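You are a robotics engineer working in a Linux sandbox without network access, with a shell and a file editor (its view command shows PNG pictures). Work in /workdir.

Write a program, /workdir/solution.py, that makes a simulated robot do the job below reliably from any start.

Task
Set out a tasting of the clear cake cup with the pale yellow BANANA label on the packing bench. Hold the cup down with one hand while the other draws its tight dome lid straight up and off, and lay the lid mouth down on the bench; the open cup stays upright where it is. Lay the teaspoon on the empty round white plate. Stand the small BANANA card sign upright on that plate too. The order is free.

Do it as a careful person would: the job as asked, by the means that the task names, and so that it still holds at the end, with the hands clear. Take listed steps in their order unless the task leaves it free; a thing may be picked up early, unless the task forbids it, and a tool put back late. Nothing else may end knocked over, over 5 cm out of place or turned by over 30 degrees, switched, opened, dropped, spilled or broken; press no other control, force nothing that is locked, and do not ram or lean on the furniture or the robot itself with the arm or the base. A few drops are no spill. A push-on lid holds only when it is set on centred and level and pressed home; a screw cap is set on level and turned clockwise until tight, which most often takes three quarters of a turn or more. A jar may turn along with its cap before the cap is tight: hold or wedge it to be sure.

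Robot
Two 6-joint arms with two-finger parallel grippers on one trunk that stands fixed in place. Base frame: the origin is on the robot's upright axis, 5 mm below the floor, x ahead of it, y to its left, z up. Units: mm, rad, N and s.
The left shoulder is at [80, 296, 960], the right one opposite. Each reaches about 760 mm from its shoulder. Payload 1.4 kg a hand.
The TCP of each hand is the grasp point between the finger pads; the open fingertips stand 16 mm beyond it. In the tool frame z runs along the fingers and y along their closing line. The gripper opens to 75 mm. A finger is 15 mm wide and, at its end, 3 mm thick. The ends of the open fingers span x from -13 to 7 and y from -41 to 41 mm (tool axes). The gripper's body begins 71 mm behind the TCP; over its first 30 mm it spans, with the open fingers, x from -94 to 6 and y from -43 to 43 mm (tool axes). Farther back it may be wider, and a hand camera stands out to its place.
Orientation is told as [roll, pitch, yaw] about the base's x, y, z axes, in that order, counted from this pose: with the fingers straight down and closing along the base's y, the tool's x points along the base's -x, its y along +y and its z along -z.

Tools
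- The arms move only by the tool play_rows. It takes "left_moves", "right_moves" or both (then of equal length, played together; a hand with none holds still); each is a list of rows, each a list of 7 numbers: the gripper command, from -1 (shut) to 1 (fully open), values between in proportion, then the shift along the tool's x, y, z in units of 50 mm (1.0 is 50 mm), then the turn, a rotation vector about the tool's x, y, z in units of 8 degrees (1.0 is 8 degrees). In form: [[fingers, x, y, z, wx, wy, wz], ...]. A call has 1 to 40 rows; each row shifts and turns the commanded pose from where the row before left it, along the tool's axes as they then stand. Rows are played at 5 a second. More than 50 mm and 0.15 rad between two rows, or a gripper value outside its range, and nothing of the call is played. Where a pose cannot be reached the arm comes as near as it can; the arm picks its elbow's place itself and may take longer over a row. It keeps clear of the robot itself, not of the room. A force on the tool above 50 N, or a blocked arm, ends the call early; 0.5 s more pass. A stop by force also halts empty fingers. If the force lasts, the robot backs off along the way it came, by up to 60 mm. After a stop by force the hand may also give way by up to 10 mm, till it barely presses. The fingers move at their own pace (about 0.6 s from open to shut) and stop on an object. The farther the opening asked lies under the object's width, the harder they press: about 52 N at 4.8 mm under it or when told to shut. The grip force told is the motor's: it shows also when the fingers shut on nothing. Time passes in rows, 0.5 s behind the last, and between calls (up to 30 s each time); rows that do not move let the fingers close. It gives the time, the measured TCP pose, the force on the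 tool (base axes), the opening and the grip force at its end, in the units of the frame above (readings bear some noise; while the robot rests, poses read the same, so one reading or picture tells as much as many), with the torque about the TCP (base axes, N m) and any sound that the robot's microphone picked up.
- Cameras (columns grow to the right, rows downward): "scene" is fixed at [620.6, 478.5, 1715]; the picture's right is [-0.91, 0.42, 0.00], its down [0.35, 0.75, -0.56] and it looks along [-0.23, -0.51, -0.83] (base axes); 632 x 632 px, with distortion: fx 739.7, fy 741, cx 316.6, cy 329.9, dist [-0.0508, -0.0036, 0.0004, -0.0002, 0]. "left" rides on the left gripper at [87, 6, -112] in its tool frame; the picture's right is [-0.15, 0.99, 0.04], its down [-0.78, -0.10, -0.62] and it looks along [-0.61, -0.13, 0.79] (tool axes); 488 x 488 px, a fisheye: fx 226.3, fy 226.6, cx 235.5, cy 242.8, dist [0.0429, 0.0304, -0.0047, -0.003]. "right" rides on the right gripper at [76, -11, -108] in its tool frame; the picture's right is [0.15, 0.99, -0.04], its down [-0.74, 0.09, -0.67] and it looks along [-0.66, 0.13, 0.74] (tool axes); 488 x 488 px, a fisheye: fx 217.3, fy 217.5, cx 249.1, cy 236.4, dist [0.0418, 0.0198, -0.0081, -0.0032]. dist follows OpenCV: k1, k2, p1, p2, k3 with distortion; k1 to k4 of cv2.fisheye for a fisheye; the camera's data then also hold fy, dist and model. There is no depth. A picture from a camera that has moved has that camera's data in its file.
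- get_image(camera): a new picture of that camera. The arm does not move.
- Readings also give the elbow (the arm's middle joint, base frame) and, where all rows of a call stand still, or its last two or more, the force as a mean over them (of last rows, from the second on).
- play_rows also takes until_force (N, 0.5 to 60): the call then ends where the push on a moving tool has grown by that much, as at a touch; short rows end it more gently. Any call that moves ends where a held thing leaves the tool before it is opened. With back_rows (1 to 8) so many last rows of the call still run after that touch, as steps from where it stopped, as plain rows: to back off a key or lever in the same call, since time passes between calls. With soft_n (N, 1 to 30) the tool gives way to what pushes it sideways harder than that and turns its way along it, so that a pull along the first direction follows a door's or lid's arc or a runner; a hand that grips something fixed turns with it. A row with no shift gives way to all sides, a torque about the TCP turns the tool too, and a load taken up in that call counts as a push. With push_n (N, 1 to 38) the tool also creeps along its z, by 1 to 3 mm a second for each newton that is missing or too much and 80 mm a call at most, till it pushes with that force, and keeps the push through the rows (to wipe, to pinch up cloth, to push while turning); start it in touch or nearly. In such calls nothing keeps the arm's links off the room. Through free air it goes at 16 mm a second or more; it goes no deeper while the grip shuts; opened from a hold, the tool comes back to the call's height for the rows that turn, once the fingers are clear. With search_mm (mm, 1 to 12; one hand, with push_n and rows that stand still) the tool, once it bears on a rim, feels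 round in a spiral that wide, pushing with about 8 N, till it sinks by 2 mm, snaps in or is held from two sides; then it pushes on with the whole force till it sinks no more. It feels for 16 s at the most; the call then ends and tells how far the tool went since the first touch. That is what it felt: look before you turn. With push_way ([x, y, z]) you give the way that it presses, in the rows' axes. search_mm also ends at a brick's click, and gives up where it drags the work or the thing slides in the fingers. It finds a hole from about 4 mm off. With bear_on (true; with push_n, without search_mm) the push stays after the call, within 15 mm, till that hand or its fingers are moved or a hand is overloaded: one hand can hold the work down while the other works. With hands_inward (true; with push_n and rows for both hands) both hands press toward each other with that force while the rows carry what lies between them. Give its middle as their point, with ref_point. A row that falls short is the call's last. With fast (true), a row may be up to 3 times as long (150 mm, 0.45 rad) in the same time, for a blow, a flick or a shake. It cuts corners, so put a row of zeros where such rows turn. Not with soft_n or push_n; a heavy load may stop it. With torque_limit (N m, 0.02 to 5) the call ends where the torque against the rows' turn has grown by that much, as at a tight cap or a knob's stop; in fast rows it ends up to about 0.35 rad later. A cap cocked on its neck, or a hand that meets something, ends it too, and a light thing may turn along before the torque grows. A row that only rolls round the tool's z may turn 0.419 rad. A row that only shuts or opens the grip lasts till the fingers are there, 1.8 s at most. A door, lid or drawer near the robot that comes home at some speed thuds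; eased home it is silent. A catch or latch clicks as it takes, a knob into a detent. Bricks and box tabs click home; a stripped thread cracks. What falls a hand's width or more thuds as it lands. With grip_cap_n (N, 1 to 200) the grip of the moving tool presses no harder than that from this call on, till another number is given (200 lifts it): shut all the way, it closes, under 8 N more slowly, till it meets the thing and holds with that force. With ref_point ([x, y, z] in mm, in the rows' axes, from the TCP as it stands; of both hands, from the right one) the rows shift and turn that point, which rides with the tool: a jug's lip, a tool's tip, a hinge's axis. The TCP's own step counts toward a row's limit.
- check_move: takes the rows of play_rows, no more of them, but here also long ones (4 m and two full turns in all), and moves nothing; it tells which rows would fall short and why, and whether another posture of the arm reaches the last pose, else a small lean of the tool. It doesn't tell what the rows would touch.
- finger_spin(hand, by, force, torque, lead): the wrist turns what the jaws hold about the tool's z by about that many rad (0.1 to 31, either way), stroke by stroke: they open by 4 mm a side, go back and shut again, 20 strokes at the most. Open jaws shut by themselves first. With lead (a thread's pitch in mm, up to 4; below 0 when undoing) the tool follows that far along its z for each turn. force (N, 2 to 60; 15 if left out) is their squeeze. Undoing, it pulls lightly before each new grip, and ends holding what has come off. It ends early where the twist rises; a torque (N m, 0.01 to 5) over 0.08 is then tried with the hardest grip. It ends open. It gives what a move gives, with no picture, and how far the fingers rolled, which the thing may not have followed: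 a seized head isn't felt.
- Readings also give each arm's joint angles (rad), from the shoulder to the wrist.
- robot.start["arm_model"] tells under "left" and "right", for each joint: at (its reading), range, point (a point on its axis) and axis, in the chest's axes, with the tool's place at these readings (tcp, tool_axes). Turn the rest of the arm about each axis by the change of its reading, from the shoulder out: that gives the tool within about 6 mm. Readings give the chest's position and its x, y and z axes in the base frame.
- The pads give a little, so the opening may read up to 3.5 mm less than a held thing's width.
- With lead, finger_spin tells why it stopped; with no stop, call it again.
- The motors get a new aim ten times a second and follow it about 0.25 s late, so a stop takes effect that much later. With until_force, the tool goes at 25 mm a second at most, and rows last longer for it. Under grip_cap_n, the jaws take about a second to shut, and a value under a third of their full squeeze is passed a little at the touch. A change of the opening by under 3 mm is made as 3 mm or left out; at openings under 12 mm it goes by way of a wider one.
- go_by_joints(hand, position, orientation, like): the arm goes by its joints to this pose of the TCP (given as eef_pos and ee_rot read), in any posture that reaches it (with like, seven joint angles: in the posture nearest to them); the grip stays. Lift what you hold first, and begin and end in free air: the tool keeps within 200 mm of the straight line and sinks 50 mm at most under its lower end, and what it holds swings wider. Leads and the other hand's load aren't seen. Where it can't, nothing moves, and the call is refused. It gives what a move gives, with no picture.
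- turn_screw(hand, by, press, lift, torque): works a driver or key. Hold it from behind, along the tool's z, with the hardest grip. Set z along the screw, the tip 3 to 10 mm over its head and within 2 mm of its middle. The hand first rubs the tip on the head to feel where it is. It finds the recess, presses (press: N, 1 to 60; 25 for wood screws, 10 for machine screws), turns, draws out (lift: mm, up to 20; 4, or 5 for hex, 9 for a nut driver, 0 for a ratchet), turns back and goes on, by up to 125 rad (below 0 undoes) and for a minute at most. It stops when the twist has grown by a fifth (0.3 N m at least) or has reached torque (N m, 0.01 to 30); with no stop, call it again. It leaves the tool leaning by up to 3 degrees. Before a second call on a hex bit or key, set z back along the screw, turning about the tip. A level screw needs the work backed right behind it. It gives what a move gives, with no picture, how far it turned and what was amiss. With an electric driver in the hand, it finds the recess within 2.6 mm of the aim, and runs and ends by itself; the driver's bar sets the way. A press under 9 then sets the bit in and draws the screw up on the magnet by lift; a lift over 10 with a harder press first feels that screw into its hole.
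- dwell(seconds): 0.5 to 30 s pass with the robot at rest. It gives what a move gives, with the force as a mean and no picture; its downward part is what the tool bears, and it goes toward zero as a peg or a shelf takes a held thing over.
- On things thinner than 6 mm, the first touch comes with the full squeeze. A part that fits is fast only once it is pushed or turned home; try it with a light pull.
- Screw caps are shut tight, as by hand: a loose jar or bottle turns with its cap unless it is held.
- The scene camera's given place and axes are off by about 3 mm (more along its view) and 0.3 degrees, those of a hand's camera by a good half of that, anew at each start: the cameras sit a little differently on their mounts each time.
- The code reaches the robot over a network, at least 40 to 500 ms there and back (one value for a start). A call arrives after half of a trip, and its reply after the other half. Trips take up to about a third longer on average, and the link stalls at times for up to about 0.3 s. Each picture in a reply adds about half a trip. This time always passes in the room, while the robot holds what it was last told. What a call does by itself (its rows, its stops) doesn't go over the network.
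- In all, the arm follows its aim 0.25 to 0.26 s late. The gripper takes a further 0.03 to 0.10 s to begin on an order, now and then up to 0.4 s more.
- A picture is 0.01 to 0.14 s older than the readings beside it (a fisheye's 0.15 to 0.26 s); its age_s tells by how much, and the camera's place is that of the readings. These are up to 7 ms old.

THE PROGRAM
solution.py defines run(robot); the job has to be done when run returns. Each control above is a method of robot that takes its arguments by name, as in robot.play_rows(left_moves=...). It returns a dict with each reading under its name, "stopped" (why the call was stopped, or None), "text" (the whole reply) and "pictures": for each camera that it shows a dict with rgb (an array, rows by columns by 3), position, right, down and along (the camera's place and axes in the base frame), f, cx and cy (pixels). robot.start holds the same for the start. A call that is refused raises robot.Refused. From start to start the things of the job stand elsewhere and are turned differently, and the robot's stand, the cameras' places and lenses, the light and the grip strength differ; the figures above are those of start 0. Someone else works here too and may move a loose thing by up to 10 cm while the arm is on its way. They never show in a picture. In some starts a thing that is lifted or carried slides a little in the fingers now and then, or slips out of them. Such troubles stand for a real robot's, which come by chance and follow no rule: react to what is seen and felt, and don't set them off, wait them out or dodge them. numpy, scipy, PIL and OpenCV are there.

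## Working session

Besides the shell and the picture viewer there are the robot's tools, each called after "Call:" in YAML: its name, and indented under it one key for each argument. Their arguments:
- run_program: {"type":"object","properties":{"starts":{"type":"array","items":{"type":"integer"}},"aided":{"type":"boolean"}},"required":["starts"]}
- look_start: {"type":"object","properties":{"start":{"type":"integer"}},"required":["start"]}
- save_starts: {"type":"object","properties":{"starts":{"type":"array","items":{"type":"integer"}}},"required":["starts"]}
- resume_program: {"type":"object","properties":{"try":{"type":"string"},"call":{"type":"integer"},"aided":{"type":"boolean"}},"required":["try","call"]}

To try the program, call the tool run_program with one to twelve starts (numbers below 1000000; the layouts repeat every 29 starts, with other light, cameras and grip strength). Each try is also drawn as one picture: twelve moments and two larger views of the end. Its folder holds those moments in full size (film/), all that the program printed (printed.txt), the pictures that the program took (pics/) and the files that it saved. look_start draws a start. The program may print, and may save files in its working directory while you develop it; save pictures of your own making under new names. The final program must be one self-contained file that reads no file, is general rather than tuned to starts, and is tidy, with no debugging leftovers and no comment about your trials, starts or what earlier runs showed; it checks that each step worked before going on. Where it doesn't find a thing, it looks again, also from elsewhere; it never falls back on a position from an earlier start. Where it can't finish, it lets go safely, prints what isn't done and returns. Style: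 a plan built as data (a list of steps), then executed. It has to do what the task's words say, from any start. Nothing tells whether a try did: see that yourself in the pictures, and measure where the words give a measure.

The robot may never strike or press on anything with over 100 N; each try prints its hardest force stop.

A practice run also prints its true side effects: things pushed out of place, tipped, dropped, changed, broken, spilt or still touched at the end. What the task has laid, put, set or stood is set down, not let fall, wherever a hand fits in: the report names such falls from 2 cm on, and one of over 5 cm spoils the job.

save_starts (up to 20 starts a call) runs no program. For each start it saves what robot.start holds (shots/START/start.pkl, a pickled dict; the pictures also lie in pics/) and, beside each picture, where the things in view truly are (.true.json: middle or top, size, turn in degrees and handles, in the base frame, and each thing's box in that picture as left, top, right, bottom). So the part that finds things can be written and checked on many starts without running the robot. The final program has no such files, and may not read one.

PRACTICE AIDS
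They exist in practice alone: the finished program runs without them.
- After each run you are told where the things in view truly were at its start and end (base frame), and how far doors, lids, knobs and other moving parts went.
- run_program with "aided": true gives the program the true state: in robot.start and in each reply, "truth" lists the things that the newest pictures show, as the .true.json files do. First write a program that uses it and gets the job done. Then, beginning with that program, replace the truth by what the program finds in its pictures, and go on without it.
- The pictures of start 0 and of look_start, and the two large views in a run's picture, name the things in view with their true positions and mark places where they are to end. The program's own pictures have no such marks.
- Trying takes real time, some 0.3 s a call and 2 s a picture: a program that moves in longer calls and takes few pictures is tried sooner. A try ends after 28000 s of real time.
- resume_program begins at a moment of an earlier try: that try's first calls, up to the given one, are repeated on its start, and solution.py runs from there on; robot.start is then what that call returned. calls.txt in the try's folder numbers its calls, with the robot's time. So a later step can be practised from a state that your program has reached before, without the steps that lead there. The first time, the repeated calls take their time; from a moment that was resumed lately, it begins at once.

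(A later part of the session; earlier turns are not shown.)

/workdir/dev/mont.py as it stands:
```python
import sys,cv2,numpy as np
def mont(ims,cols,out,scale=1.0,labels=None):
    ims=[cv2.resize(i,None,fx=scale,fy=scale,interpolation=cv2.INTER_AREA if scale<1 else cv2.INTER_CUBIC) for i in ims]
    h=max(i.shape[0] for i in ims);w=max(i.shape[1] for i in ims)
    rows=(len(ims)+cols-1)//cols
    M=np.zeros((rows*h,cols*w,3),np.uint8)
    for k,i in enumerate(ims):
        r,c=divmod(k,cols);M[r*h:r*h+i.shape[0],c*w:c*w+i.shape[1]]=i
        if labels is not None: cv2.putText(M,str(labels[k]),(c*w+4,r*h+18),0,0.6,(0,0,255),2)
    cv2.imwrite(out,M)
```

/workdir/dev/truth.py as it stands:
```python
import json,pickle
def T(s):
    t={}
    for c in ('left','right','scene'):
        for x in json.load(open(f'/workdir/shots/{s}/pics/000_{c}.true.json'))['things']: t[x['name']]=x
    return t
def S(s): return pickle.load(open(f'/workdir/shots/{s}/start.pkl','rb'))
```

View /workdir/start0/pics/000_scene.png

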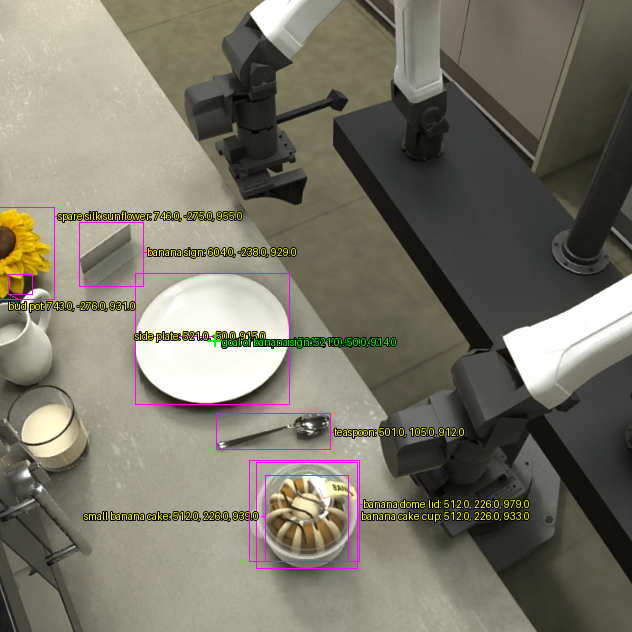

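```bash
cd /workdir && cat src/20_camera* src/30_fit* src/35_shapes*
```

```text
# ---------------------------------------------------------------- pictures

def blur(image, sigma):
    return cv2.GaussianBlur(image.astype(np.float32), (0, 0), sigma)


def disc(radius):
    size = 2 * int(round(radius)) + 1
    return cv2.getStructuringElement(cv2.MORPH_ELLIPSE, (size, size))


def sample(image, pixels):
    shape = pixels.shape[:-1]
    at = pixels.astype(np.float32).reshape(-1, shape[-1], 2)
    values = cv2.remap(image, at[..., 0], at[..., 1], cv2.INTER_LINEAR, borderMode=cv2.BORDER_REPLICATE)
    return values.reshape(shape + image.shape[2:])


def picture_layers(rgb):
    colours = np.log(blur(rgb, 0.7) + 12)
    light, (red, green, blue) = colours.mean(-1), cv2.split(colours)
    background = np.log(cv2.medianBlur(rgb, 53).astype(np.float32) + 12)
    unlike = np.tanh((np.abs(colours - background).mean(-1) / 0.3) ** 2)
    busy = np.tanh((cv2.morphologyEx(blur(light, 0.6), cv2.MORPH_GRADIENT, disc(1)) / 0.25) ** 2)
    return {'light': light, 'green': green, 'blue': blue, 'warm': red - blue, 'yellow': 2 * green - 1.5 * blue,
            'lemon': 3.5 * green - 2.5 * red - blue, 'unlike': cv2.morphologyEx(unlike, cv2.MORPH_CLOSE, disc(3)),
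            'busy': cv2.erode(cv2.dilate(busy, disc(4)), disc(5))}


class View:
    """One picture, its camera's geometry, and the layers in which things are sought."""

    def __init__(self, picture):
        self.rgb = np.ascontiguousarray(picture['rgb'], np.uint8)
        axes = np.array([picture['right'], picture['down'], picture['along']]).T
        self.camera = Pose(picture['position'], Rotation.from_matrix(axes).as_matrix())
        self.focal = np.array([picture['f'], picture.get('fy', picture['f'])])
        self.centre = np.array([picture['cx'], picture['cy']])
        self.lens = np.array(picture.get('dist', np.zeros(5)))
        self.fisheye = picture.get('model') == 'fisheye'
        self.layers = picture_layers(self.rgb)
        self.unhidden = np.zeros(self.rgb.shape[:2], np.float32)
        self.unhidden[3:-3, 3:-3] = 1
        if self.fisheye:
            self.unhidden *= cv2.erode((blur(self.rgb.max(-1), 1) > 9).astype(np.uint8), disc(5))

    def pixels(self, points):
        seen = (points - self.camera.p) @ self.camera.R
        k = self.lens
        if self.fisheye:
            radius = norm(seen[..., :2]) + 1e-9
            angle = np.arctan2(radius, seen[..., 2])
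            stretch = np.polyval([k[3], k[2], k[1], k[0], 1], np.minimum(angle ** 2, 1.9))
            flat = seen[..., :2] * (angle * stretch / radius)[..., None]
        else:
            flat = seen[..., :2] / np.maximum(seen[..., 2:], 1)
            square = np.minimum(np.sum(flat ** 2, -1, keepdims=True), 1.5)
            skew = np.array([k[3], k[2]])
            flat = flat * (np.polyval([k[4], k[1], k[0], 1], square) + 2 * (flat @ skew)[..., None]) + square * skew
        return flat * self.focal + self.centre

    def cells(self, points):
        cells = np.clip(self.pixels(points).round(), 0, np.array(self.unhidden.shape[::-1]) - 1).astype(int)
        return cells[..., 1], cells[..., 0]

    def at(self, image, points):
        return image[self.cells(points)]

    def outline(self, points):
        return cv2.convexHull(np.clip(self.pixels(points), -3000, 3000).round().astype(np.int32))

    def hide(self, points, margin=3):
        """Marks the part of the picture that a convex body covers."""
        hull = self.outline(points)
        cv2.fillConvexPoly(self.unhidden, hull, 0)
        cv2.polylines(self.unhidden, [hull], True, 0, 2 * margin + 1)


# ---------------------------------------------------------------- fitting a shape's edges to a picture

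# An edge shows in one layer as a 'step' (lighter inside), a 'border' (lighter on either side) or a 'ridge'.
Edge = namedtuple('Edge', 'points tangents layer kind contrast weight')
# Quality is the share of the shape's edges that the picture bears out beyond chance; parts tells it for each edge.
Sighting = namedtuple('Sighting', 'pose quality parts')


def lathe(*profile):
    return np.concatenate([radius * heading(np.arange(0, 360, 5)) + UP * z for radius, z in profile])


def along(line, step):
    """Evenly spaced points on a polyline, and its tangents there."""
    lengths = np.r_[0, np.cumsum(norm(np.diff(line, axis=0)))]
    marks = np.arange(step / 2, lengths[-1], step) + np.array([[-step / 3], [0], [step / 3]])
    before, points, after = np.stack([np.interp(marks, lengths, axis) for axis in np.transpose(line)], -1)
    return points, unit(after - before)


def around(loop, step):
    return along(np.r_[loop, loop[:1]], step)


def flattened(points, eye):
    ahead = unit(UP * 30 - eye)
    across = unit(np.cross((0.01, 0.02, 1), ahead))
    seen = (points - eye) @ np.c_[across, np.cross(ahead, across), ahead]
    return (1000 * seen[:, :2] / np.maximum(seen[:, 2:], 1)).astype(np.float32)


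def silhouette(solid, eye, step):
    return around(solid[cv2.convexHull(flattened(solid, eye), returnPoints=False)[:, 0]], step)


def beside(solid, eye, points, tangents):
    """The part of an edge that lies outside a convex solid's silhouette."""
    hull = cv2.convexHull(flattened(solid, eye))
    keep = np.array([cv2.pointPolygonTest(hull, spot.tolist(), True) < -8 for spot in flattened(points, eye)])
    return points[keep], tangents[keep]


def edge_peaks(view, edge, pixels, normals, span):
    """How well the picture shows this kind of edge along each normal, in half pixels up to `span` either way."""
    lines = pixels[:, None] + np.arange(-span - 3, span + 3.1, 0.5)[:, None] * normals[:, None]
    sideways = (normals[:, ::-1] * (-1, 1))[:, None]
    values = np.mean([sample(view.layers[edge.layer], lines + k * sideways) for k in (-1.3, 0, 1.3)], 0)
    if edge.kind == 'ridge':
        signal = values[:, 5:-5] - np.maximum(values[:, :-10], values[:, 10:])
    else:
        signal = values[:, 3:-7] - values[:, 7:-3]
    signal = (np.abs(signal) if edge.kind == 'border' else signal) / edge.contrast
    middle = signal[:, 1:-1]
    peaks = (middle >= signal[:, :-2]) & (middle > signal[:, 2:]) & (middle > 0)
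    return peaks * middle ** 2 / (1 + middle ** 2) * sample(view.unhidden, lines[:, 6:-6])


def widened(peaks, width):
    wide = peaks.copy()
    for k in range(1, min(int(2.5 * width) + 1, peaks.shape[1])):
        fade = np.exp(-0.5 * (k / width) ** 2)
        np.maximum(wide[:, k:], peaks[:, :-k] * fade, out=wide[:, k:])
        np.maximum(wide[:, :-k], peaks[:, k:] * fade, out=wide[:, :-k])
    wide[:, [0, -1]] = 0
    return wide


def pixel_spread(slopes, covariance):
    return np.median(np.sqrt(np.sum(slopes @ covariance * slopes, 1)))


def best_change(peaks, weights, slopes, covariance, penalty):
    """Cross-entropy search for the small change of pose that lays the most edge points on peaks."""
    dice = np.random.default_rng(0)
    mean, (count, length) = np.zeros(6), peaks.shape
    for _ in range(14):
        table = widened(peaks, max(1.4, 0.7 * pixel_spread(slopes, covariance)))
        trials = mean + dice.standard_normal((500, 6)) @ np.linalg.cholesky(covariance).T
        trials[0] = mean
        columns = 2 * trials @ slopes.T + (length - 1) / 2
        support = sample(table, np.stack(np.broadcast_arrays(columns, np.arange(count)), -1))
        best = trials[np.argsort(penalty(trials) - support @ weights)[:50]]
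        scatter = best - (0.6 * best.mean(0) + 0.4 * mean)
        mean, covariance = best.mean(0), scatter.T @ scatter / len(best) + 0.05 * covariance
    return mean, support[0] - table[:, [1, 2, -3, -2]].mean(1)


def fit(view, shape, pose, shift=7.0, lean=2.0, spin=6.0):
    """Refines a pose, known to about so many mm and degrees, on the edges that `shape(eye)` predicts."""
    sway = np.r_[np.cross(np.eye(3), pose.p - view.camera.p).T, np.eye(3)] * (0.04 if view.fisheye else 0.005)
    prior = np.diag(np.r_[shift, shift, min(shift, 7), np.radians([lean, lean, spin])] ** 2) + sway @ sway.T
    stiffness, total = np.linalg.inv(prior), np.zeros(6)

    def penalty(changes):
        return 0.5 * np.sum((changes + total) @ stiffness * (changes + total), 1)

    for narrowing in (1, 0.3, 0.12):
        edges = shape(pose.inverse().place(view.camera.p))
        owner = np.repeat(np.arange(len(edges)), [len(edge.points) for edge in edges])
        points = pose.place(np.concatenate([edge.points for edge in edges]))
        tangents = np.concatenate([edge.tangents for edge in edges]) @ pose.R.T
        pixels = view.pixels(points)
        normals = unit(view.pixels(points + 0.1 * tangents) - pixels)[:, ::-1] * (1, -1)
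        drift = np.sum((view.pixels(points + 0.1 * np.eye(3)[:, None]) - pixels) * normals, -1).T / 0.1
        slopes = np.c_[drift, np.cross(points - pose.p, drift)]
        span = int(np.clip(2.5 * narrowing * pixel_spread(slopes, prior), 8, 60))
        peaks = np.concatenate([edge_peaks(view, edges[k], pixels[owner == k], normals[owner == k], span)
                                for k in np.unique(owner)]).astype(np.float32)
        weights = np.array([edge.weight for edge in edges])[owner]
        change, support = best_change(peaks, weights, slopes, prior * narrowing ** 2, penalty)
        pose = Pose(pose.p + change[:3], from_rotvec(change[3:]) @ pose.R)
        total += change
    shown = sample(view.unhidden, pixels)
    quality = support @ weights / max(shown @ weights, 0.5 * weights.sum())
    parts = np.bincount(owner, support, len(edges)) / np.maximum(np.bincount(owner, shown, len(edges)), 6)
    return Sighting(pose, quality, parts)


# ---------------------------------------------------------------- the things' shapes, with their origins underneath

# The cup's x points to the label. The lid's shape is told in the cup's axes.
CUP_HEIGHT, FLANGE_HEIGHT, CAKE_TOP, LID_TOP, LID_RADIUS = 56.0, 58.5, 64.0, 93.0, 55.5
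CUP_WALL = lathe((44.5, 0), (46.5, 2), (49.8, 56))
FLANGE = lathe((54, 54.8), (54, 58.8), (53, 59.8))
CAKE = lathe((37.6, 4), (39.8, 12), (40, 35), (37.5, 50), (30.6, 60), (22, 64))
LABEL = vector((17, 27, 36, 43.5, 48, 50.7), -1.3, (94.8, 94.8, 88, 80, 71, 63))
MIRROR = np.array([1, -1, 1])

PLATE_RADIUS, PLATE_HEIGHT, PLATE_FLOOR = 100.0, 20.0, 9.0
PLATE_RIM = lathe((PLATE_RADIUS, PLATE_HEIGHT - 1))

# The spoon's x points to its bowl.
SPOON_BOWL = lathe((1, 9.5), (0.97, 7.5), (0.8, 3.5), (0.4, 0.5)) * (22.5, 14.2, 1) + (47, 0, 0)
SPOON_SIDE = vector((22, 10, -10, -40, -62, -70), (1.5, 1.5, 2.3, 3.4, 4, 2), (10.2, 12.5, 9.2, 3.5, 3, 3))
SPOON_HANDLE = np.r_[SPOON_SIDE * MIRROR, SPOON_SIDE[::-1]]
SPOON_OUTLINE = np.r_[SPOON_HANDLE, heading(np.arange(160, -161, -20)) * (22.5, 14.2, 0) + (47, 0, 9)]

# The sign's card runs along its x and leans back, toward its y, over the foot.
SIGN_LEAN = 15.5
SIGN_CARD = vector((-43.5, -43.5, 43.5, 43.5), (-13, 0, 0, -13), (3, 49, 49, 3))
SIGN_FOOT = vector((-43.5, -43.5, 43.5, 43.5), (-13, 14.5, 14.5, -13), 3)


def lid_edges(eye):
    return [Edge(*around(lathe((28, 92.4)), 4), 'blue', 'ridge', 0.04, 0.6),
            Edge(*silhouette(FLANGE, eye, 4), 'blue', 'step', 0.05, 1.0)]


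def cup_edges(eye):
    return lid_edges(eye) + [Edge(*beside(FLANGE, eye, *silhouette(CUP_WALL, eye, 4)), 'blue', 'step', 0.05, 1.0),
                             Edge(*silhouette(CAKE, eye, 4), 'warm', 'step', 0.15, 0.6)]


def plate_edges(eye):
    return [Edge(*silhouette(PLATE_RIM, eye, 5), 'light', 'step', 0.1, 1.0)]


def spoon_edges(eye):
    outline = np.concatenate([silhouette(SPOON_BOWL, eye, 2.2), beside(SPOON_BOWL, eye, *along(SPOON_HANDLE, 3.5))], 1)
    return [Edge(*outline, 'unlike', 'step', 0.25, 0.5), Edge(*outline, 'busy', 'step', 0.25, 0.6),
            Edge(*outline, 'light', 'border', 0.15, 0.4)]


def sign_edges(eye):
    edges = []
    for a, b, weight in zip(SIGN_CARD, SIGN_CARD[1:], (0.7, 1.0, 0.7)):
        points, tangents = along(np.array([a, b]), 3)
        half = 1.9 * unit(np.cross(b - a, eye - a))
        edges.append(Edge(np.r_[points + half, points - half], np.r_[-tangents, tangents], 'blue', 'step', 0.06, weight))
    return edges + [Edge(*along(SIGN_CARD[[0, 3]], 3), 'blue', 'border', 0.06, 0.7),
                    Edge(*beside(SIGN_CARD, eye, *along(SIGN_FOOT, 3)), 'blue', 'border', 0.04, 0.7)]


def surroundings(view, layer, pose):
    return np.median(view.at(view.layers[layer], pose.place(lathe((60, 0), (80, 0)))))


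def stands_out(view, layer, pose, points, percentile=50):
    """How much more of a layer these points of a thing show than its surroundings."""
    return np.percentile(view.at(view.layers[layer], pose.place(points)), percentile) - surroundings(view, layer, pose)


def ramp(value, low, high):
    return np.clip((value - low) / (high - low), 0, 1)


def label_scores(view, pose, turns):
    """For each further turn of the lid: how much the label's place looks like a light, lemon strip."""
    middle, tangents = along(LABEL, 1.5)
    poses = pose @ upright((0, 0, 0), turns)
    sight = unit(poses.inverse().place(view.camera.p)[:, None] - middle)
    facing = np.abs(np.sum(np.cross(tangents, (0, 1, 0)) * sight, -1)) + 0.1

    def strips(layer, *offsets):
        values = [sample(view.layers[layer], view.pixels(poses.place(middle + (0, y, 0)))) for y in offsets]
        return np.array(values) - surroundings(view, layer, pose)

    margins = strips('green', -5.5, 5.5).min(0)
    contrast = np.clip(margins - strips('green', -9.5, 9.5).mean(0), -0.15, 0.15)
    lemon = np.maximum(strips('lemon', -5, -2, 2, 5), 0).mean(0)
    return np.average(np.maximum(margins, -0.15) + contrast + 2 * lemon, 1, facing)


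def label_colours(view, pose):
    return ramp(label_scores(view, pose, np.arange(0, 360, 4)).max(), 0.05, 0.25)


def cup_colours(view, pose):
    return ramp(stands_out(view, 'warm', pose, lathe((15, 35), (30, 35)), 70), 0.1, 0.25) * label_colours(view, pose)


def plate_colours(view, pose):
    light = view.at(view.layers['light'], pose.place(np.array([lathe((80, 15)), lathe((130, 0))])))
    return ramp(np.median(light[0] - light[1]), 0.03, 0.12)


def spoon_colours(view, pose):
    bowl = lathe((0.2, 8), (0.5, 8), (0.8, 8)) * (22.5, 14.2, 1) + (47, 0, 0)
    dark, bright = stands_out(view, 'light', pose, bowl, (15, 95))
    colourless = ramp(stands_out(view, 'warm', pose, bowl, 70), 0.3, 0.15)
    return ramp(dark, -0.2, -0.5) * ramp(bright - dark, 0.15, 0.45) * colourless


def sign_colours(view, pose):
    """The card is yellow from the front and plain from behind, and its rim is light."""
    x, z = combinations(np.arange(-36, 37, 8), (8, 16, 24, 32))
    front = -turn('x', -SIGN_LEAN)[:, 1] @ unit(pose.inverse().place(view.camera.p) - SIGN_CARD.mean(0))
    yellow = stands_out(view, 'warm', pose, vector(x, (z - 49) * np.tan(np.radians(SIGN_LEAN)), z), 65)
    face = ramp(yellow, 0.05, 0.2) if front > 0.15 else ramp(yellow, 0.25, 0.1) if front < 0 else 1
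    return face * ramp(stands_out(view, 'light', pose, along(SIGN_CARD[1:3], 3)[0], 25), -0.9, -0.3)


@dataclass(eq=False)
class Thing:
    name: str
    shape: Callable  # the edges that it shows to an eye, given in its own axes
    colours: Callable  # how well the colours in a view bear out a pose, from 0 to 1
    solid: np.ndarray
    sketch: list  # a few edges that look alike from every side
    yaws: np.ndarray
    least_quality: float
    labelled: bool = False

    def fit(self, view, pose, shift):
        """A round thing's turn is told by its label, which shows well only from above."""
        seen = fit(view, self.shape, pose, shift, spin=6 if len(self.yaws) > 1 else 0.1)
        if self.labelled and seen.pose.inverse().place(view.camera.p)[2] > 1.5 * LID_TOP:
            turns = np.arange(360)
            return seen._replace(pose=seen.pose @ upright((0, 0, 0), turns[np.argmax(label_scores(view, seen.pose, turns))]))
        return seen



CUP = Thing('banana cake cup', cup_edges, cup_colours, lathe((46, 0), (LID_RADIUS, 58), (46, 78), (28, LID_TOP)),
            [Edge(*around(lathe((54, 57))[::-1], 24), 'blue', 'step', 0.04, 1.0),
             Edge(*around(lathe((39, 35))[::-1], 24), 'warm', 'step', 0.1, 1.5)], np.zeros(1), 0.2, labelled=True)
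PLATE = Thing('plate', plate_edges, plate_colours, lathe((95, 0), (PLATE_RADIUS + 2, PLATE_HEIGHT)),
              [Edge(*around(PLATE_RIM[::-1], 16), 'light', 'step', 0.1, 1.0)], np.zeros(1), 0.45)
SPOON = Thing('teaspoon', spoon_edges, spoon_colours, SPOON_OUTLINE,
              [Edge(*around(SPOON_OUTLINE, 11), 'unlike', 'step', 0.2, 1.0)], np.arange(0, 360, 8), 0.2)
SIGN = Thing('sign', sign_edges, sign_colours, np.r_[SIGN_CARD, SIGN_FOOT],
             [Edge(*along(SIGN_CARD, 11), 'blue', 'ridge', 0.03, 1.0),
              Edge(*around(SIGN_CARD, 13), 'yellow', 'border', 0.04, 1.0)], np.arange(0, 360, 10), 0.2)
```

```bash
cd /workdir && cat src/40_find* src/70_transfer* src/75_handle* dev/dbg.py dev/g8.py dev/mk.sh dev/d.sh
```

```text
# ---------------------------------------------------------------- finding things in a picture

def grid(centre, reach_x, reach_y, step=6.0):
    x, y = combinations(np.arange(-reach_x, reach_x + 1, step), np.arange(-reach_y, reach_y + 1, step))
    return centre + vector(x, y, 0)


def bare_surface(view, places):
    """The pixels that show the light, even surface on which most of these places lie."""
    light = blur(np.log(cv2.medianBlur(view.rgb, 5).mean(-1) + 12), 1)
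    even = (cv2.morphologyEx(light, cv2.MORPH_GRADIENT, disc(2)) < 0.085) & (view.unhidden > 0)
    count, regions = cv2.connectedComponents(cv2.erode(even.astype(np.uint8), disc(2)), connectivity=4)
    hits = view.at(regions, places)
    sizes = np.bincount(hits, minlength=count) * (np.arange(count) > 0)
    shades = np.bincount(hits, view.at(light, places), count) / np.maximum(np.bincount(hits, minlength=count), 1)
    main = np.argmax(sizes * np.exp(shades))
    alike = (sizes > 0.1 * sizes[main]) & (np.abs(shades - shades[main]) < 0.25)
    return cv2.dilate(alike[regions].astype(np.float32), disc(3))


def edge_maps(view, edge, tolerance):
    """For 16 directions of its normal: how well this kind of edge shows near each pixel, beyond the clutter there."""
    column, row = np.meshgrid(*[np.arange(-8.0, 9.0)] * 2)
    maps = []
    for x, y, _ in heading(np.arange(16) * 22.5):
        across, lengthwise = x * column + y * row, x * row - y * column
        bells = [np.exp(-0.5 * ((across - offset) / 0.7) ** 2 - 0.5 * (lengthwise / 3) ** 2)
                 for offset in ((0, -3, 3) if edge.kind == 'ridge' else (-1.5, 1.5))]
        inside, *outside = [cv2.filter2D(view.layers[edge.layer], -1, bell / bell.sum()) for bell in bells]
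        signal = (inside - np.max(outside, 0)) / edge.contrast
        signal = (signal if edge.kind == 'border' else np.maximum(signal, 0)) ** 2
        maps.append(cv2.dilate(signal / (1 + signal) * view.unhidden, disc(tolerance)))
    return np.array(maps) - 0.5 * blur(np.mean(maps, 0), 2 * tolerance)


def likely_poses(view, thing, places, calm):
    """For each yaw, the few distinct places at which the thing's sketch suits the picture best, with scores."""
    scores = np.zeros((len(thing.yaws), len(places)))
    slopes = np.moveaxis(view.pixels(places + np.eye(3)[:, None]) - view.pixels(places), 0, 1)
    for edge in thing.sketch:
        maps = edge_maps(view, edge, 3)
        for score, axes in zip(scores, turn('z', thing.yaws)):
            direction = np.round(azimuth(edge.tangents @ axes.T @ slopes) / 22.5 - 4).astype(int) % 16
            row, column = view.cells(places[:, None] + edge.points @ axes.T)
            score += edge.weight * calm * maps[direction, row, column].sum(1)
    for score, yaw in zip(scores, thing.yaws):
        for _ in range(5):
            if score.max(initial=0) > 0:
                place = places[np.argmax(score)]
                yield score.max(), upright(place, yaw)
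                score[norm(places - place) < 40] = 0


def foreground(view, bare):
    """The pixels within the bare surface's bounds that show something else."""
    bounds = np.zeros(bare.shape, np.uint8)
    if bare.any():
        cv2.fillConvexPoly(bounds, cv2.convexHull(cv2.findNonZero(bare)), 1)
    light = blur(view.layers['light'], 0.8)
    lines = cv2.morphologyEx(light, cv2.MORPH_GRADIENT, disc(1)) > 0.06
    return np.argwhere(cv2.erode(bounds * view.unhidden, disc(3)) * (bare == 0) * lines)[:, ::-1]


def explained(view, thing, pose, clutter):
    """The share of the foreground in and near the thing's outline that lies within it."""
    corners = view.outline(pose.place(thing.solid))[:, 0]
    outward = unit(np.roll(corners, -1, 0) - corners)[:, ::-1] * (1, -1)
    clutter = clutter[np.all((clutter > corners.min(0) - 25) & (clutter < corners.max(0) + 25), 1)]
    outside = (clutter @ outward.T - np.sum(corners * outward, 1)).max(1)
    return (np.sum(outside < 4) + 20) / (np.sum(outside < 25) + 25)


def search(view, thing, places):
    """Sightings of a thing that may stand at any of these places, the best first."""
    near = norm(places - view.camera.p) < 2.4 * view.focal[0]
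    places = places[near & (view.at(view.unhidden, places + UP * 20) > 0)]
    bare = bare_surface(view, places)
    clutter, calm = np.zeros((0, 2)), np.ones(len(places))
    if thing is not PLATE:
        ring = view.cells(places[:, None] + lathe((75, 10))[::3])
        clutter, calm = foreground(view, bare), bare[ring].sum(1) / (view.unhidden[ring].sum(1) + 2)

    def trust(pose):
        return thing.colours(view, pose) * explained(view, thing, pose, clutter)

    guesses = sorted(likely_poses(view, thing, places[calm > 0.25], calm[calm > 0.25] ** 0.5),
                     key=lambda guess: -guess[0] * (trust(guess[1]) + 0.1))
    sightings = [thing.fit(view, pose, 4) for _, pose in guesses[:10]]
    sightings = [sighting._replace(quality=sighting.quality * trust(sighting.pose)) for sighting in sightings]
    return sorted(sightings, key=lambda sighting: -sighting.quality)


# ---------------------------------------------------------------- planning the spoon's and the sign's way to the plate

PAD = np.array([-3.0, 0.0, 8.0])

# A thing is pinched at one of its `points`, the likeliest first, in the plane through its x axis that leans by `lean`;
# the fingers may meet that plane up to `play` degrees aslant. It goes `offset` beside the plate's middle.
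Handling = namedtuple('Handling', 'points lean play opening offset')
HANDLING = {SPOON: Handling(vector((-5, 12, -25, -42), 0, 10), 0, 20, 34, 44),
            SIGN: Handling(vector((0, -20, 20), -4, 35), SIGN_LEAN, 36, 48, 20)}
Transfer = namedtuple('Transfer', 'cost arm grasp held spot')


def short_of(poses, mm):
    """The poses from which the hand comes down to these, halfway between straight down and along its fingers."""
    return poses.shifted(mm * unit(UP - poses.R[..., 2]))


def strain(arm, poses):
    """A cost that grows as the joints near their limits, and is infinite out of reach."""
    spare = slack(arm.side, poses)
    return np.where(spare > 0, np.maximum(22 - spare, 0) ** 2 / 12, np.inf)


def awkwardness(bench, arm, poses, opening, ignored):
    """The cost of working at each pose: strain there and on the way in, crowding, and nearness to the top."""
    cost = strain(arm, poses) + 0.3 * strain(arm, short_of(poses, 60))
    reached = np.isfinite(cost)
    headroom = poses[reached].place(np.concatenate(hand_parts(opening)[2:]))[..., 2].min(-1) - bench.level
    headroom -= PLATE_HEIGHT * (PLATE in ignored)
    cost[reached] += bench.crowding(poses[reached].place(hand_points(opening)), ignored)
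    cost[reached] += np.where(headroom > 6, np.maximum(30 - headroom, 0), np.inf)
    return cost


def plan_transfer(arms, bench, thing, spots, spot_costs):
    """The easiest way for one of the arms to take a thing from where it is to one of the spots."""
    how = HANDLING[thing]
    point, side, down = combinations(np.arange(len(how.points)), (0, 180), np.arange(30, 151, 5))
    aligned = Pose(R=turn('z', side) @ pointing(0, down)) @ Pose(-PAD)
    skew, slant = combinations(np.arange(-50, 51, 10), np.linspace(-1, 1, 9))
    met = turn('z', skew) @ turn('x', slant * how.play - how.lean)
    grasps = Pose(how.points[point, None], met) @ aligned[:, None]
    held = Pose(how.points[point], turn('x', -how.lean)) @ aligned
    options = []
    for arm in arms:
        taking = awkwardness(bench, arm, bench.poses[thing] @ grasps, how.opening, [thing])
        taking += skew ** 2 / 20 + 70 * slant ** 2
        leaving = awkwardness(bench, arm, spots @ held[:, None], how.opening, [thing, PLATE]) + spot_costs
        costs = taking.min(1) + leaving.min(1) + (down - 90) ** 2 / 80 + norm(how.points[point] - how.points[0]) ** 2 / 25
        best = np.argmin(costs)
        options.append(Transfer(costs[best], arm, grasps[best, np.argmin(taking[best])], held[best],
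                                spots[np.argmin(leaving[best])]))
    return min(options, key=lambda option: option.cost)


def spots_on_plate(bench, thing):
    """Poses beside the plate's middle, with a cost for nearing its rim or what is already on it."""
    yaw, side = combinations(np.arange(0, 360, 10), np.arange(0, 360, 18))
    middle = bench.poses[PLATE].p + UP * PLATE_FLOOR
    spots = upright(middle + HANDLING[thing].offset * heading(yaw + side), yaw)
    outline = spots.place(around(thing.solid, 8)[0])
    extent = norm((outline - middle)[..., :2]).max(-1)
    fits = extent < PLATE_RADIUS - 2
    return spots[fits], (bench.crowding(outline, [thing, PLATE]) + extent - extent.min())[fits]


# ---------------------------------------------------------------- taking and setting down

def track(view, thing, pose, shift=6.0):
    """Where a thing that is expected at about this pose shows in a view; None if it doesn't."""
    for offsets in (np.zeros((1, 3)), 2.5 * shift * heading(np.arange(0, 360, 60))):
        best = max((thing.fit(view, pose.shifted(offset), shift) for offset in offsets), key=lambda seen: seen.quality)
        if best.quality > thing.least_quality:
            return best.pose
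    return None


def close_in(arm, thing, pose, stations, within=2.5):
    """Takes the hand through poses told in the thing's axes, steering by its camera. Returns the thing's pose as seen."""
    for station in stations:
        arm.reach(pose @ station, within)
        pose = track(arm.view(), thing, pose)
        if pose is None:
            raise Setback(f'the {thing.name} is not where it was')
    return pose


def take(bench, thing, plan):
    arm, pose, how = plan.arm, bench.poses[thing], HANDLING[thing]
    arm.opening = how.opening
    arm.travel(pose @ short_of(plan.grasp, 65), bench.high_road)
    pose = close_in(arm, thing, pose, [short_of(plan.grasp, 65), short_of(plan.grasp, 35)])
    if thing is SPOON:
        arm.reach(pose @ plan.grasp.raised(10))
        say('  touch', np.diff(arm.touch_down(pose @ plan.grasp)), (pose.inverse() @ arm.pose).p - plan.grasp.p)
    else:
        arm.reach(pose @ plan.grasp, within=2.5)
    arm.view()
    arm.grip(0)
    del bench.poses[thing]
    arm.load = plan.held.inverse().place(thing.solid)
    arm.follow([arm.command.raised(30)], 10)
    arm.view()


def set_down(bench, thing, plan):
    arm, plate = plan.arm, bench.poses[PLATE]
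    final = plate.inverse() @ plan.spot @ plan.held
    arm.travel(plate @ final.raised(35), bench.low_road, pace=20)
    plate = close_in(arm, PLATE, plate, [final.raised(35), final.raised(20)])
    arm.reach(plate @ final.raised(14))
    say('  touch', np.diff(arm.touch_down(plate @ final)), (plate.inverse() @ arm.pose).p - final.p)
    arm.view()
    arm.grip(26)
    arm.load = NO_LOAD
    bench.poses[thing] = plan.spot
    arm.follow([short_of(arm.command, 75)], 10)
    arm.view()


# ---- DEV ONLY
import pickle, time
np.set_printoptions(precision=1, suppress=True, linewidth=200)
NC,NL,NS,NP,NG='banana cake cup','banana dome lid','teaspoon','side plate','banana sign'
def say(*a):
    with open('dbg.txt','a') as f: print(*a,file=f)
class Spy:
    def __init__(s, robot):
        s.r=robot; s.start=robot.start; s.Refused=robot.Refused; s.log=[]; s.truth={}; s.tag=''; s.n=0; s.moves=[]
        s.take(robot.start); SPY.append(s)
    def take(s,d):
        if 'left_eef_pos' in d: s.last={k:v for k,v in d.items() if k not in('pictures','arm_model')}
        for t in d.get('truth',[]): s.truth[t['name']]=t
        return d
    def play_rows(s,**k):
        s.n+=1; d=s.take(s.r.play_rows(**k)); s.moves.append((k,s.last))
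        extra=[(k,v) for k,v in d.items() if k not in s.start and k not in('stopped','truth') and 'mean' not in k and 'joints allow' not in k]
        if d['stopped'] or extra: say('   !',s.n,d['stopped'],extra)
        return d
    def get_image(s,camera):
        s.n+=1; d=s.take(s.r.get_image(camera=camera)); s.log.append(dict(tag=s.tag,n=s.n,cam=camera,pic=d['pictures'][camera],read=s.last,truth=dict(s.truth))); return d
    def pose(s,n):
        x=s.truth[n]; return upright(np.r_[x['centre'][:2],x['foot_top_z'][0]+(.5 if n==NC else 0)],x['yaw']-(90 if n in(NC,NL) else 0))
    def tell(s,*names):
        return ' | '.join(f"{n.split()[-1]} {s.truth[n]['centre']} y{s.truth[n]['yaw']} t{s.truth[n]['tilt']}" for n in names if n in s.truth)
    def save(s): pickle.dump(s.log,open('log.pkl','wb')); pickle.dump(s.moves,open('moves.pkl','wb'))
def lookout(side):
    s=1 if side=='left' else -1
    return Pose((380,330*s,1130),pointing(-20*s,57))
def begin(robot):
    spy=Spy(robot); b=Body(spy)
    for a in b.arms:
        if a.pose.p[2]<1000: a.follow([a.command.raised(1010-a.pose.p[2])],35)
    for a in b.arms: a.travel(lookout(a.side),lambda p:1020)
    return spy,b
_track=track
def track(view,thing,pose,*a,**k):
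    r=_track(view,thing,pose,*a,**k)
    SPY[0].log[-1].setdefault('tracks',[]).append((thing.name,(pose.p,pose.R),None if r is None else (r.p,r.R))); return r
SPY=[]
def run(robot):
    spy,b=begin(robot); b.left.view(); b.right.view()
    try: work(spy,b)
    except Setback as e: say('SETBACK',e)
    spy.save()
def rel(arm,cup,x):
    p=CUP.fit(arm.view(),cup,4).pose; r=p.inverse()@arm.pose; a=azimuth(r.R[:,2]); r=upright((0,0,0),-a)@r
    return 'az %.0f tip %s dn %.0f'%(a,r.place((x,0,16)),-np.degrees(np.arcsin(r.R[2,2])))
def work(spy,b):
    v=b.view('scene')
    bench=Bench(); bench.level=spy.pose(NP).p[2]
    bench.poses={CUP:spy.pose(NC),PLATE:upright(spy.pose(NP).p),SPOON:spy.pose(NS),SIGN:spy.pose(NG)}
    bench.bare=v.at(bare_surface(v,grid(np.array([530,-50,bench.level]),230,570))*v.unhidden,bench.places)
    plan=plan_opening(b.left,b.right,bench); L,R=b.arms; cup0=cup=bench.poses[CUP]; hold=plan.hold
    spot=spot_for_lid(R,bench)
    spy.tag='hold'
    L.travel(cup @ backed(hold, 50, 35), bench.high_road)
    cup = close_in(L, CUP, cup, [backed(hold, 50, 35), backed(hold, 25, 5)])
    cup = close_in(L, CUP, cup, [backed(hold, 14), backed(hold, 8)], within=1.5)
    L.reach(cup @ backed(hold,3), within=1.2, nudges=5); say('at',rel(L,cup,7),spy.tell(NC))
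    L.grip(0,4); w0=L.width; say(' w',L.width,L.reading('grip_force'))
    L.grip(w0-4.5); L.view(); say(' w',L.width,L.reading('grip_force'),spy.tell(NC))
    b.play({L:[L.command]*10}); say(' w',L.width,L.reading('grip_force'),rel(L,cup,7),spy.tell(NC))
    spy.tag='pinch'; cup=cup0; pinch=plan.pinch.raised(-1)
    R.opening=18; R.travel(cup @ backed(pinch, 45, 35), bench.high_road)
    cup = close_in(R, CUP, cup, [backed(pinch, 45, 35), backed(pinch, 25, 3), backed(pinch, 14)],1.5)
    R.reach(cup @ backed(pinch,4), within=1.2, nudges=4); R.reach(cup @ backed(pinch,-5), within=1.2, nudges=2); say('at',rel(R,cup,-3),spy.tell(NC))
    for cap in (5,200): R.grip(0,cap); say(' w',R.width,L.width,L.reading('grip_force'))
    at=R.pose
    spy.tag='pull'; n=len(spy.moves); P=draw_lid(b,plan); R.view(); say('pull',P,R.pose.p-at.p,L.width,R.width,spy.tell(NC,NL))
    say(' ',[(r['left_width'],round(r['left_grip_force']),r['right_width'],round(r['right_eef_pos'][2]-at.p[2])) for k,r in spy.moves[n:]][-7:])
    if norm(np.subtract(spy.truth[NL]['centre'],spy.truth[NC]['centre']))<48.5 and spy.truth[NC]['tilt']>3 or R.width<1: return
    R.reach(at.raised(45),4)
    spy.tag='lay'; lay_lid(bench,R,spot.raised(cup.p[2]-bench.level))
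    say([(t['centre'][2]-bench.level-18.5,t['tilt']) for t in [e['truth'][NL] for e in spy.log[-6:]]],spy.pose(NL).p-spot.p)
    spy.tag='end'; L.view(); withdraw(bench,L,75)
    for a in b.arms: a.travel(lookout(a.side),bench.high_road)
    b.view('scene'); L.view(); R.view(); say(spy.tell(NC,NL))
#!/bin/bash
# usage: mk.sh [experiment.py]
cd /workdir
if [ -n "$1" ]; then cat src/[0-9]*.py dev/dbg.py dev/$1 > solution.py; else cat src/[0-9]*.py > solution.py; fi
python3 -m py_compile solution.py && wc -l solution.py
cd /workdir; r=$(ls runs | tail -1 | cut -c1-3); for d in $(ls -d runs/${1:-$r}_* | sort -V); do echo "== $d"; cut -c1-${2:-190} $d/dbg.txt; done
```

```bash
cd /workdir && cat dev/sol.py dev/pics.py dev/trk.py; ls runs | tail -30; cat shots/0/pics/*scene*.true.json | head -80
```

```text
import glob,sys,pickle,time,json
sys.path.insert(0,'/workdir/dev')
for _f in sorted(glob.glob('/workdir/src/[0-9]*.py')): exec(compile(open(_f).read(),_f,'exec'))
from truth import T as TR,S as ST
from mont import mont
np.set_printoptions(precision=1, suppress=True, linewidth=200)
NC,NL,NS,NP,NG='banana cake cup','banana dome lid','teaspoon','side plate','banana sign'
def tpose(t,n):
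    x=t[n]; return upright(np.r_[x['centre'][:2],x['foot_top_z'][0]+(.5 if n==NC else 0)],x['yaw']-(90 if n in(NC,NL) else 0))
def LOG(run,s): return pickle.load(open(glob.glob(f'/workdir/runs/{run}_start{s}')[0]+'/log.pkl','rb'))
def rp(d,h): return Pose(d[h+'_eef_pos'],Rotation.from_euler('xyz',d[h+'_ee_rot']).as_matrix()@np.diag([-1,1,-1]))
def V(e):
    v=View(e['pic'])
    if e['cam']!='scene':
        for part in hand_parts(e['read'][e['cam']+'_width'])[:3]: v.hide(rp(e['read'],e['cam']).place(part))
    return v
def crop(v,p,mm,size=400,pts=None):
    c=v.pixels(p); r=max(8,int(mm*v.focal[0]/norm(p-v.camera.p))); S=size/(2*r)
    M=np.array([[S,0,size/2-S*c[0]],[0,S,size/2-S*c[1]]])
    im=cv2.warpAffine(v.rgb[...,::-1].copy(),M,(size,size),flags=cv2.INTER_CUBIC)
    if pts is not None:
        for u in (v.pixels(pts)-c)*S+size/2: cv2.circle(im,(int(round(u[0])),int(round(u[1]))),1,(0,0,255),-1)
    return im
def epts(v,shape,p): return p.place(np.concatenate([e.points for e in shape(p.inverse().place(v.camera.p))]))
def MOV(run,s): return pickle.load(open(f'/workdir/runs/{run}_start{s}/moves.pkl','rb'))
exec(open('/workdir/dev/sol.py').read())
# pics.py run starts tagsubstr [slice] [scale] [cols]
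run,starts,tag=sys.argv[1:4]; sl=eval('np.s_['+(sys.argv[4] if len(sys.argv)>4 else ':')+']'); sc=float(sys.argv[5]) if len(sys.argv)>5 else .7
ims=[];lab=[]
for s in starts.split(','):
    for e in [e for e in LOG(run,s) if tag in e['tag']][sl]:
        ims.append(cv2.resize(e['pic']['rgb'][...,::-1],(488,488),interpolation=cv2.INTER_AREA)); lab.append(f"{s} {e['n']} {e['tag']}")
mont(ims,int(sys.argv[6]) if len(sys.argv)>6 else 5,'/workdir/dev/z.png',sc,lab)
exec(open('/workdir/dev/sol.py').read())
run,starts,tag=sys.argv[1:4]; sl=eval('np.s_['+(sys.argv[4] if len(sys.argv)>4 else ':')+']'); size=int(sys.argv[5]) if len(sys.argv)>5 else 380
TH={t.name:(t,n) for t,n in ((CUP,NC),(PLATE,NP),(SPOON,NS),(SIGN,NG))}
ims=[];lab=[]
for s in starts.split(','):
    th,N=CUP,NC; p=None
    for e in [e for e in LOG(run,s) if tag in e['tag']][sl]:
        v=V(e); mark='-'
        for name,prior,res in e.get('tracks',[])[-1:]:
            th,N=TH[name]; p=Pose(*(res or prior)); mark='' if res else 'LOST'
        T=tpose(e['truth'],N); p=p or T; f=th.fit(v,p,4)
        if mark=='-': p=f.pose
        if e['cam']!='scene':
            rel=p.inverse()@rp(e['read'],e['cam']); a=azimuth(rel.R[:,2]); rel=upright((0,0,0),-a)@rel
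            print(s,e['n'],mark,'q%.2f'%f.quality,'d',p.p-T.p,np.degrees(to_rotvec(p.R@T.R.T)),'| az %.0f'%a,'tip',rel.place((7 if 'hold' in tag else -3,0,16)),'dn %.0f'%(-np.degrees(np.arcsin(rel.R[2,2]))),'T',T.p[:2],T.yaw.round(),e['truth'][N]['tilt'])
        ims.append(crop(v,p.place(th.solid.mean(0)),105,size,epts(v,th.shape,p)[::2])); lab.append(f"{s} {e['n']} {mark}")
mont(ims,int(sys.argv[6]) if len(sys.argv)>6 else 5,'/workdir/dev/z.png',1,lab)
009_start0
010_start0
010_start1
010_start10
010_start11
010_start2
010_start3
010_start4
010_start5
010_start6
010_start7
010_start8
010_start9
011_start2
012_start0
012_start5
013_start0
013_start1
013_start9
014_start14
014_start2
015_start14
015_start2
015_start3
016_start10
016_start15
016_start18
016_start21
016_start7
016_start8
{"time_s": 0.0, "things": [{"name": "banana cake cup", "centre": [512.0, 226.0, 933.0], "size": [101.0, 96.0, 56.0], "yaw": -97.0, "tilt": 0, "foot_top_z": [904.0, 961.0], "box": [256, 462, 357, 568]}, {"name": "teaspoon", "centre": [501.0, 105.0, 912.0], "size": [140.0, 29.0, 14.0], "yaw": 168.0, "tilt": 0, "foot_top_z": [905.0, 919.0], "handles": [[520.0, 101.0, 911.0]], "box": [216, 413, 330, 449]}, {"name": "side plate", "centre": [521.0, -50.0, 915.0], "size": [200.0, 197.0, 20.0], "yaw": 94.0, "tilt": 0, "foot_top_z": [905.0, 925.0], "box": [135, 273, 289, 404]}, {"name": "banana sign", "centre": [604.0, -238.0, 929.0], "size": [88.0, 29.0, 49.0], "yaw": 22.0, "tilt": 0, "foot_top_z": [905.0, 954.0], "box": [79, 222, 143, 286]}, {"name": "small banana cake", "centre": [512.0, 226.0, 939.0], "size": [85.0, 85.0, 61.0], "yaw": -69.0, "tilt": 0, "foot_top_z": [908.0, 969.0], "box": [265, 475, 348, 561]}, {"name": "banana dome lid", "centre": [512.0, 226.0, 979.0], "size": [111.0, 111.0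, 37.0], "yaw": -97.0, "tilt": 0, "foot_top_z": [961.0, 998.0], "box": [249, 460, 359, 561]}, {"name": "left bench cupboard door", "centre": [390.0, 166.0, 515.0], "handles": [[361.0, -74.0, 752.0]], "moves": "turns", "axis": [0.0, 0.0, -1.0], "pivot": [358.0, 448.0, 514.0], "now": 0.0, "shut_open": [0.0, 108.0]}, {"name": "right bench cupboard door", "centre": [436.0, -398.0, 515.0], "handles": [[368.0, -167.0, 752.0]], "moves": "turns", "axis": [0.0, 0.0, 1.0], "pivot": [451.0, -682.0, 514.0], "now": 0.0, "shut_open": [0.0, 108.0]}, {"name": "spare silk sunflower", "centre": [746.0, -275.0, 955.0], "size": [169.0, 163.0, 80.0], "yaw": 95.0, "tilt": 2, "foot_top_z": [917.0, 994.0], "box": [-19, 207, 54, 299]}, {"name": "bud pot", "centre": [743.0, -276.0, 931.0], "size": [60.0, 60.0, 52.0], "yaw": 95.0, "tilt": 0, "foot_top_z": [905.0, 957.0], "box": [8, 274, 32, 294]}]}
```

```bash
cd /workdir && python3 dev/pics.py 016 10 "" ":" 0.7 5; bash dev/d.sh 016 200 | head -90
```

```text
== runs/016_start7
at az 91 tip [-28.3   0.   34.1] dn 46 cup [511.0, 146.0, 938.0] y-79.0 t0
 w 0.0 46.1
 w 0.0 45.9 cup [518.0, 123.0, 938.0] y-81.0 t0
 w 0.0 46.3 az 154 tip [-17.3  -1.8  38.8] dn 45 cup [518.0, 123.0, 938.0] y-81.0 t0
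at az -179 tip [-47.4   0.4  57.9] dn 1 cup [522.0, 123.0, 938.0] y-80.0 t0
 w 0.0 0.0 46.1
 w 0.0 0.0 45.7
pull 0.0 [0. 0. 0.] 0.0 0.0 cup [532.0, 124.0, 938.0] y-80.0 t0 | lid [532.0, 124.0, 984.0] y-80.0 t0
  [(0.0, 45, 0.0, 0), (0.0, 46, 0.0, 0)]
== runs/016_start8
at az 127 tip [-30.7   1.5  37.1] dn 48 cup [531.0, 206.0, 936.0] y-109.0 t0
 w 66.8 3.3
   ! 26 stopped in row 1 (left hand): the held thing left the tool; the commanded pose is now the measured one [('stopped in row 1 (left hand)', 'the held thing left the tool; the commanded pose is no
SETBACK a move was stopped: stopped in row 1 (left hand): the held thing left the tool; the commanded pose is now the measured one
== runs/016_start10
at az 88 tip [-29.7   0.6  33.9] dn 47 cup [529.0, 147.0, 929.0] y-81.0 t0
 w 69.9 4.3
 w 67.0 9.6 cup [528.0, 145.0, 929.0] y-84.0 t0
 w 67.0 9.4 az 92 tip [-31.2   1.8  33.4] dn 46 cup [528.0, 145.0, 929.0] y-84.0 t0
at az -180 tip [-49.3  -1.1  57.1] dn 2 cup [536.0, 147.0, 930.0] y-83.0 t1
 w 9.4 66.8 10.1
 w 8.4 66.8 9.6
   ! 54 stopped in row 1 (left hand): the held thing left the tool; the commanded pose is now the measured one [('stopped in row 1 (left hand)', 'the held thing left the tool; the commanded pose is no
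SETBACK a move was stopped: stopped in row 1 (left hand): the held thing left the tool; the commanded pose is now the measured one
== runs/016_start15
at az 90 tip [-28.3   0.3  33.9] dn 46 cup [560.0, 266.0, 938.0] y-67.0 t0
 w 0.0 44.1
 w 0.0 44.5 cup [566.0, 247.0, 938.0] y-70.0 t0
 w 0.0 44.1 az 95 tip [-47.2   2.5  32.4] dn 46 cup [566.0, 247.0, 938.0] y-70.0 t0
at az -180 tip [-46.    0.5  58.3] dn 1 cup [567.0, 248.0, 938.0] y-70.0 t0
 w 0.0 0.0 45.0
 w 0.0 0.0 44.5
pull 0.0 [0. 0. 0.] 0.0 0.0 cup [574.0, 250.0, 938.0] y-70.0 t0 | lid [574.0, 250.0, 985.0] y-70.0 t0
  [(0.0, 44, 0.0, 0), (0.0, 44, 0.0, 0)]
== runs/016_start18
at az 127 tip [-29.6   1.2  37.6] dn 47 cup [568.0, 274.0, 937.0] y-103.0 t0
 w 0.0 43.3
 w 0.0 43.6 cup [574.0, 254.0, 937.0] y-104.0 t0
 w 0.0 43.1 az -37 tip [-20.6 -10.5  40.9] dn 43 cup [574.0, 254.0, 937.0] y-104.0 t0
at az -144 tip [-45.7   1.4  56.7] dn 2 cup [574.0, 254.0, 937.0] y-104.0 t0
 w 0.0 0.0 43.1
 w 0.0 0.0 43.9
pull 0.0 [-0.1  0.   0. ] 0.0 0.0 cup [583.0, 256.0, 937.0] y-100.0 t0 | lid [583.0, 256.0, 984.0] y-100.0 t0
  [(0.0, 44, 0.0, 0), (0.0, 44, 0.0, 0)]
== runs/016_start21
at az 90 tip [-29.4  -1.5  34.8] dn 46 cup [526.0, 153.0, 936.0] y-84.0 t0
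 w 63.2 3.5
   ! 32 stopped in row 1 (left hand): the held thing left the tool; the commanded pose is now the measured one [('stopped in row 1 (left hand)', 'the held thing left the tool; the commanded pose is no
SETBACK a move was stopped: stopped in row 1 (left hand): the held thing left the tool; the commanded pose is now the measured one
```

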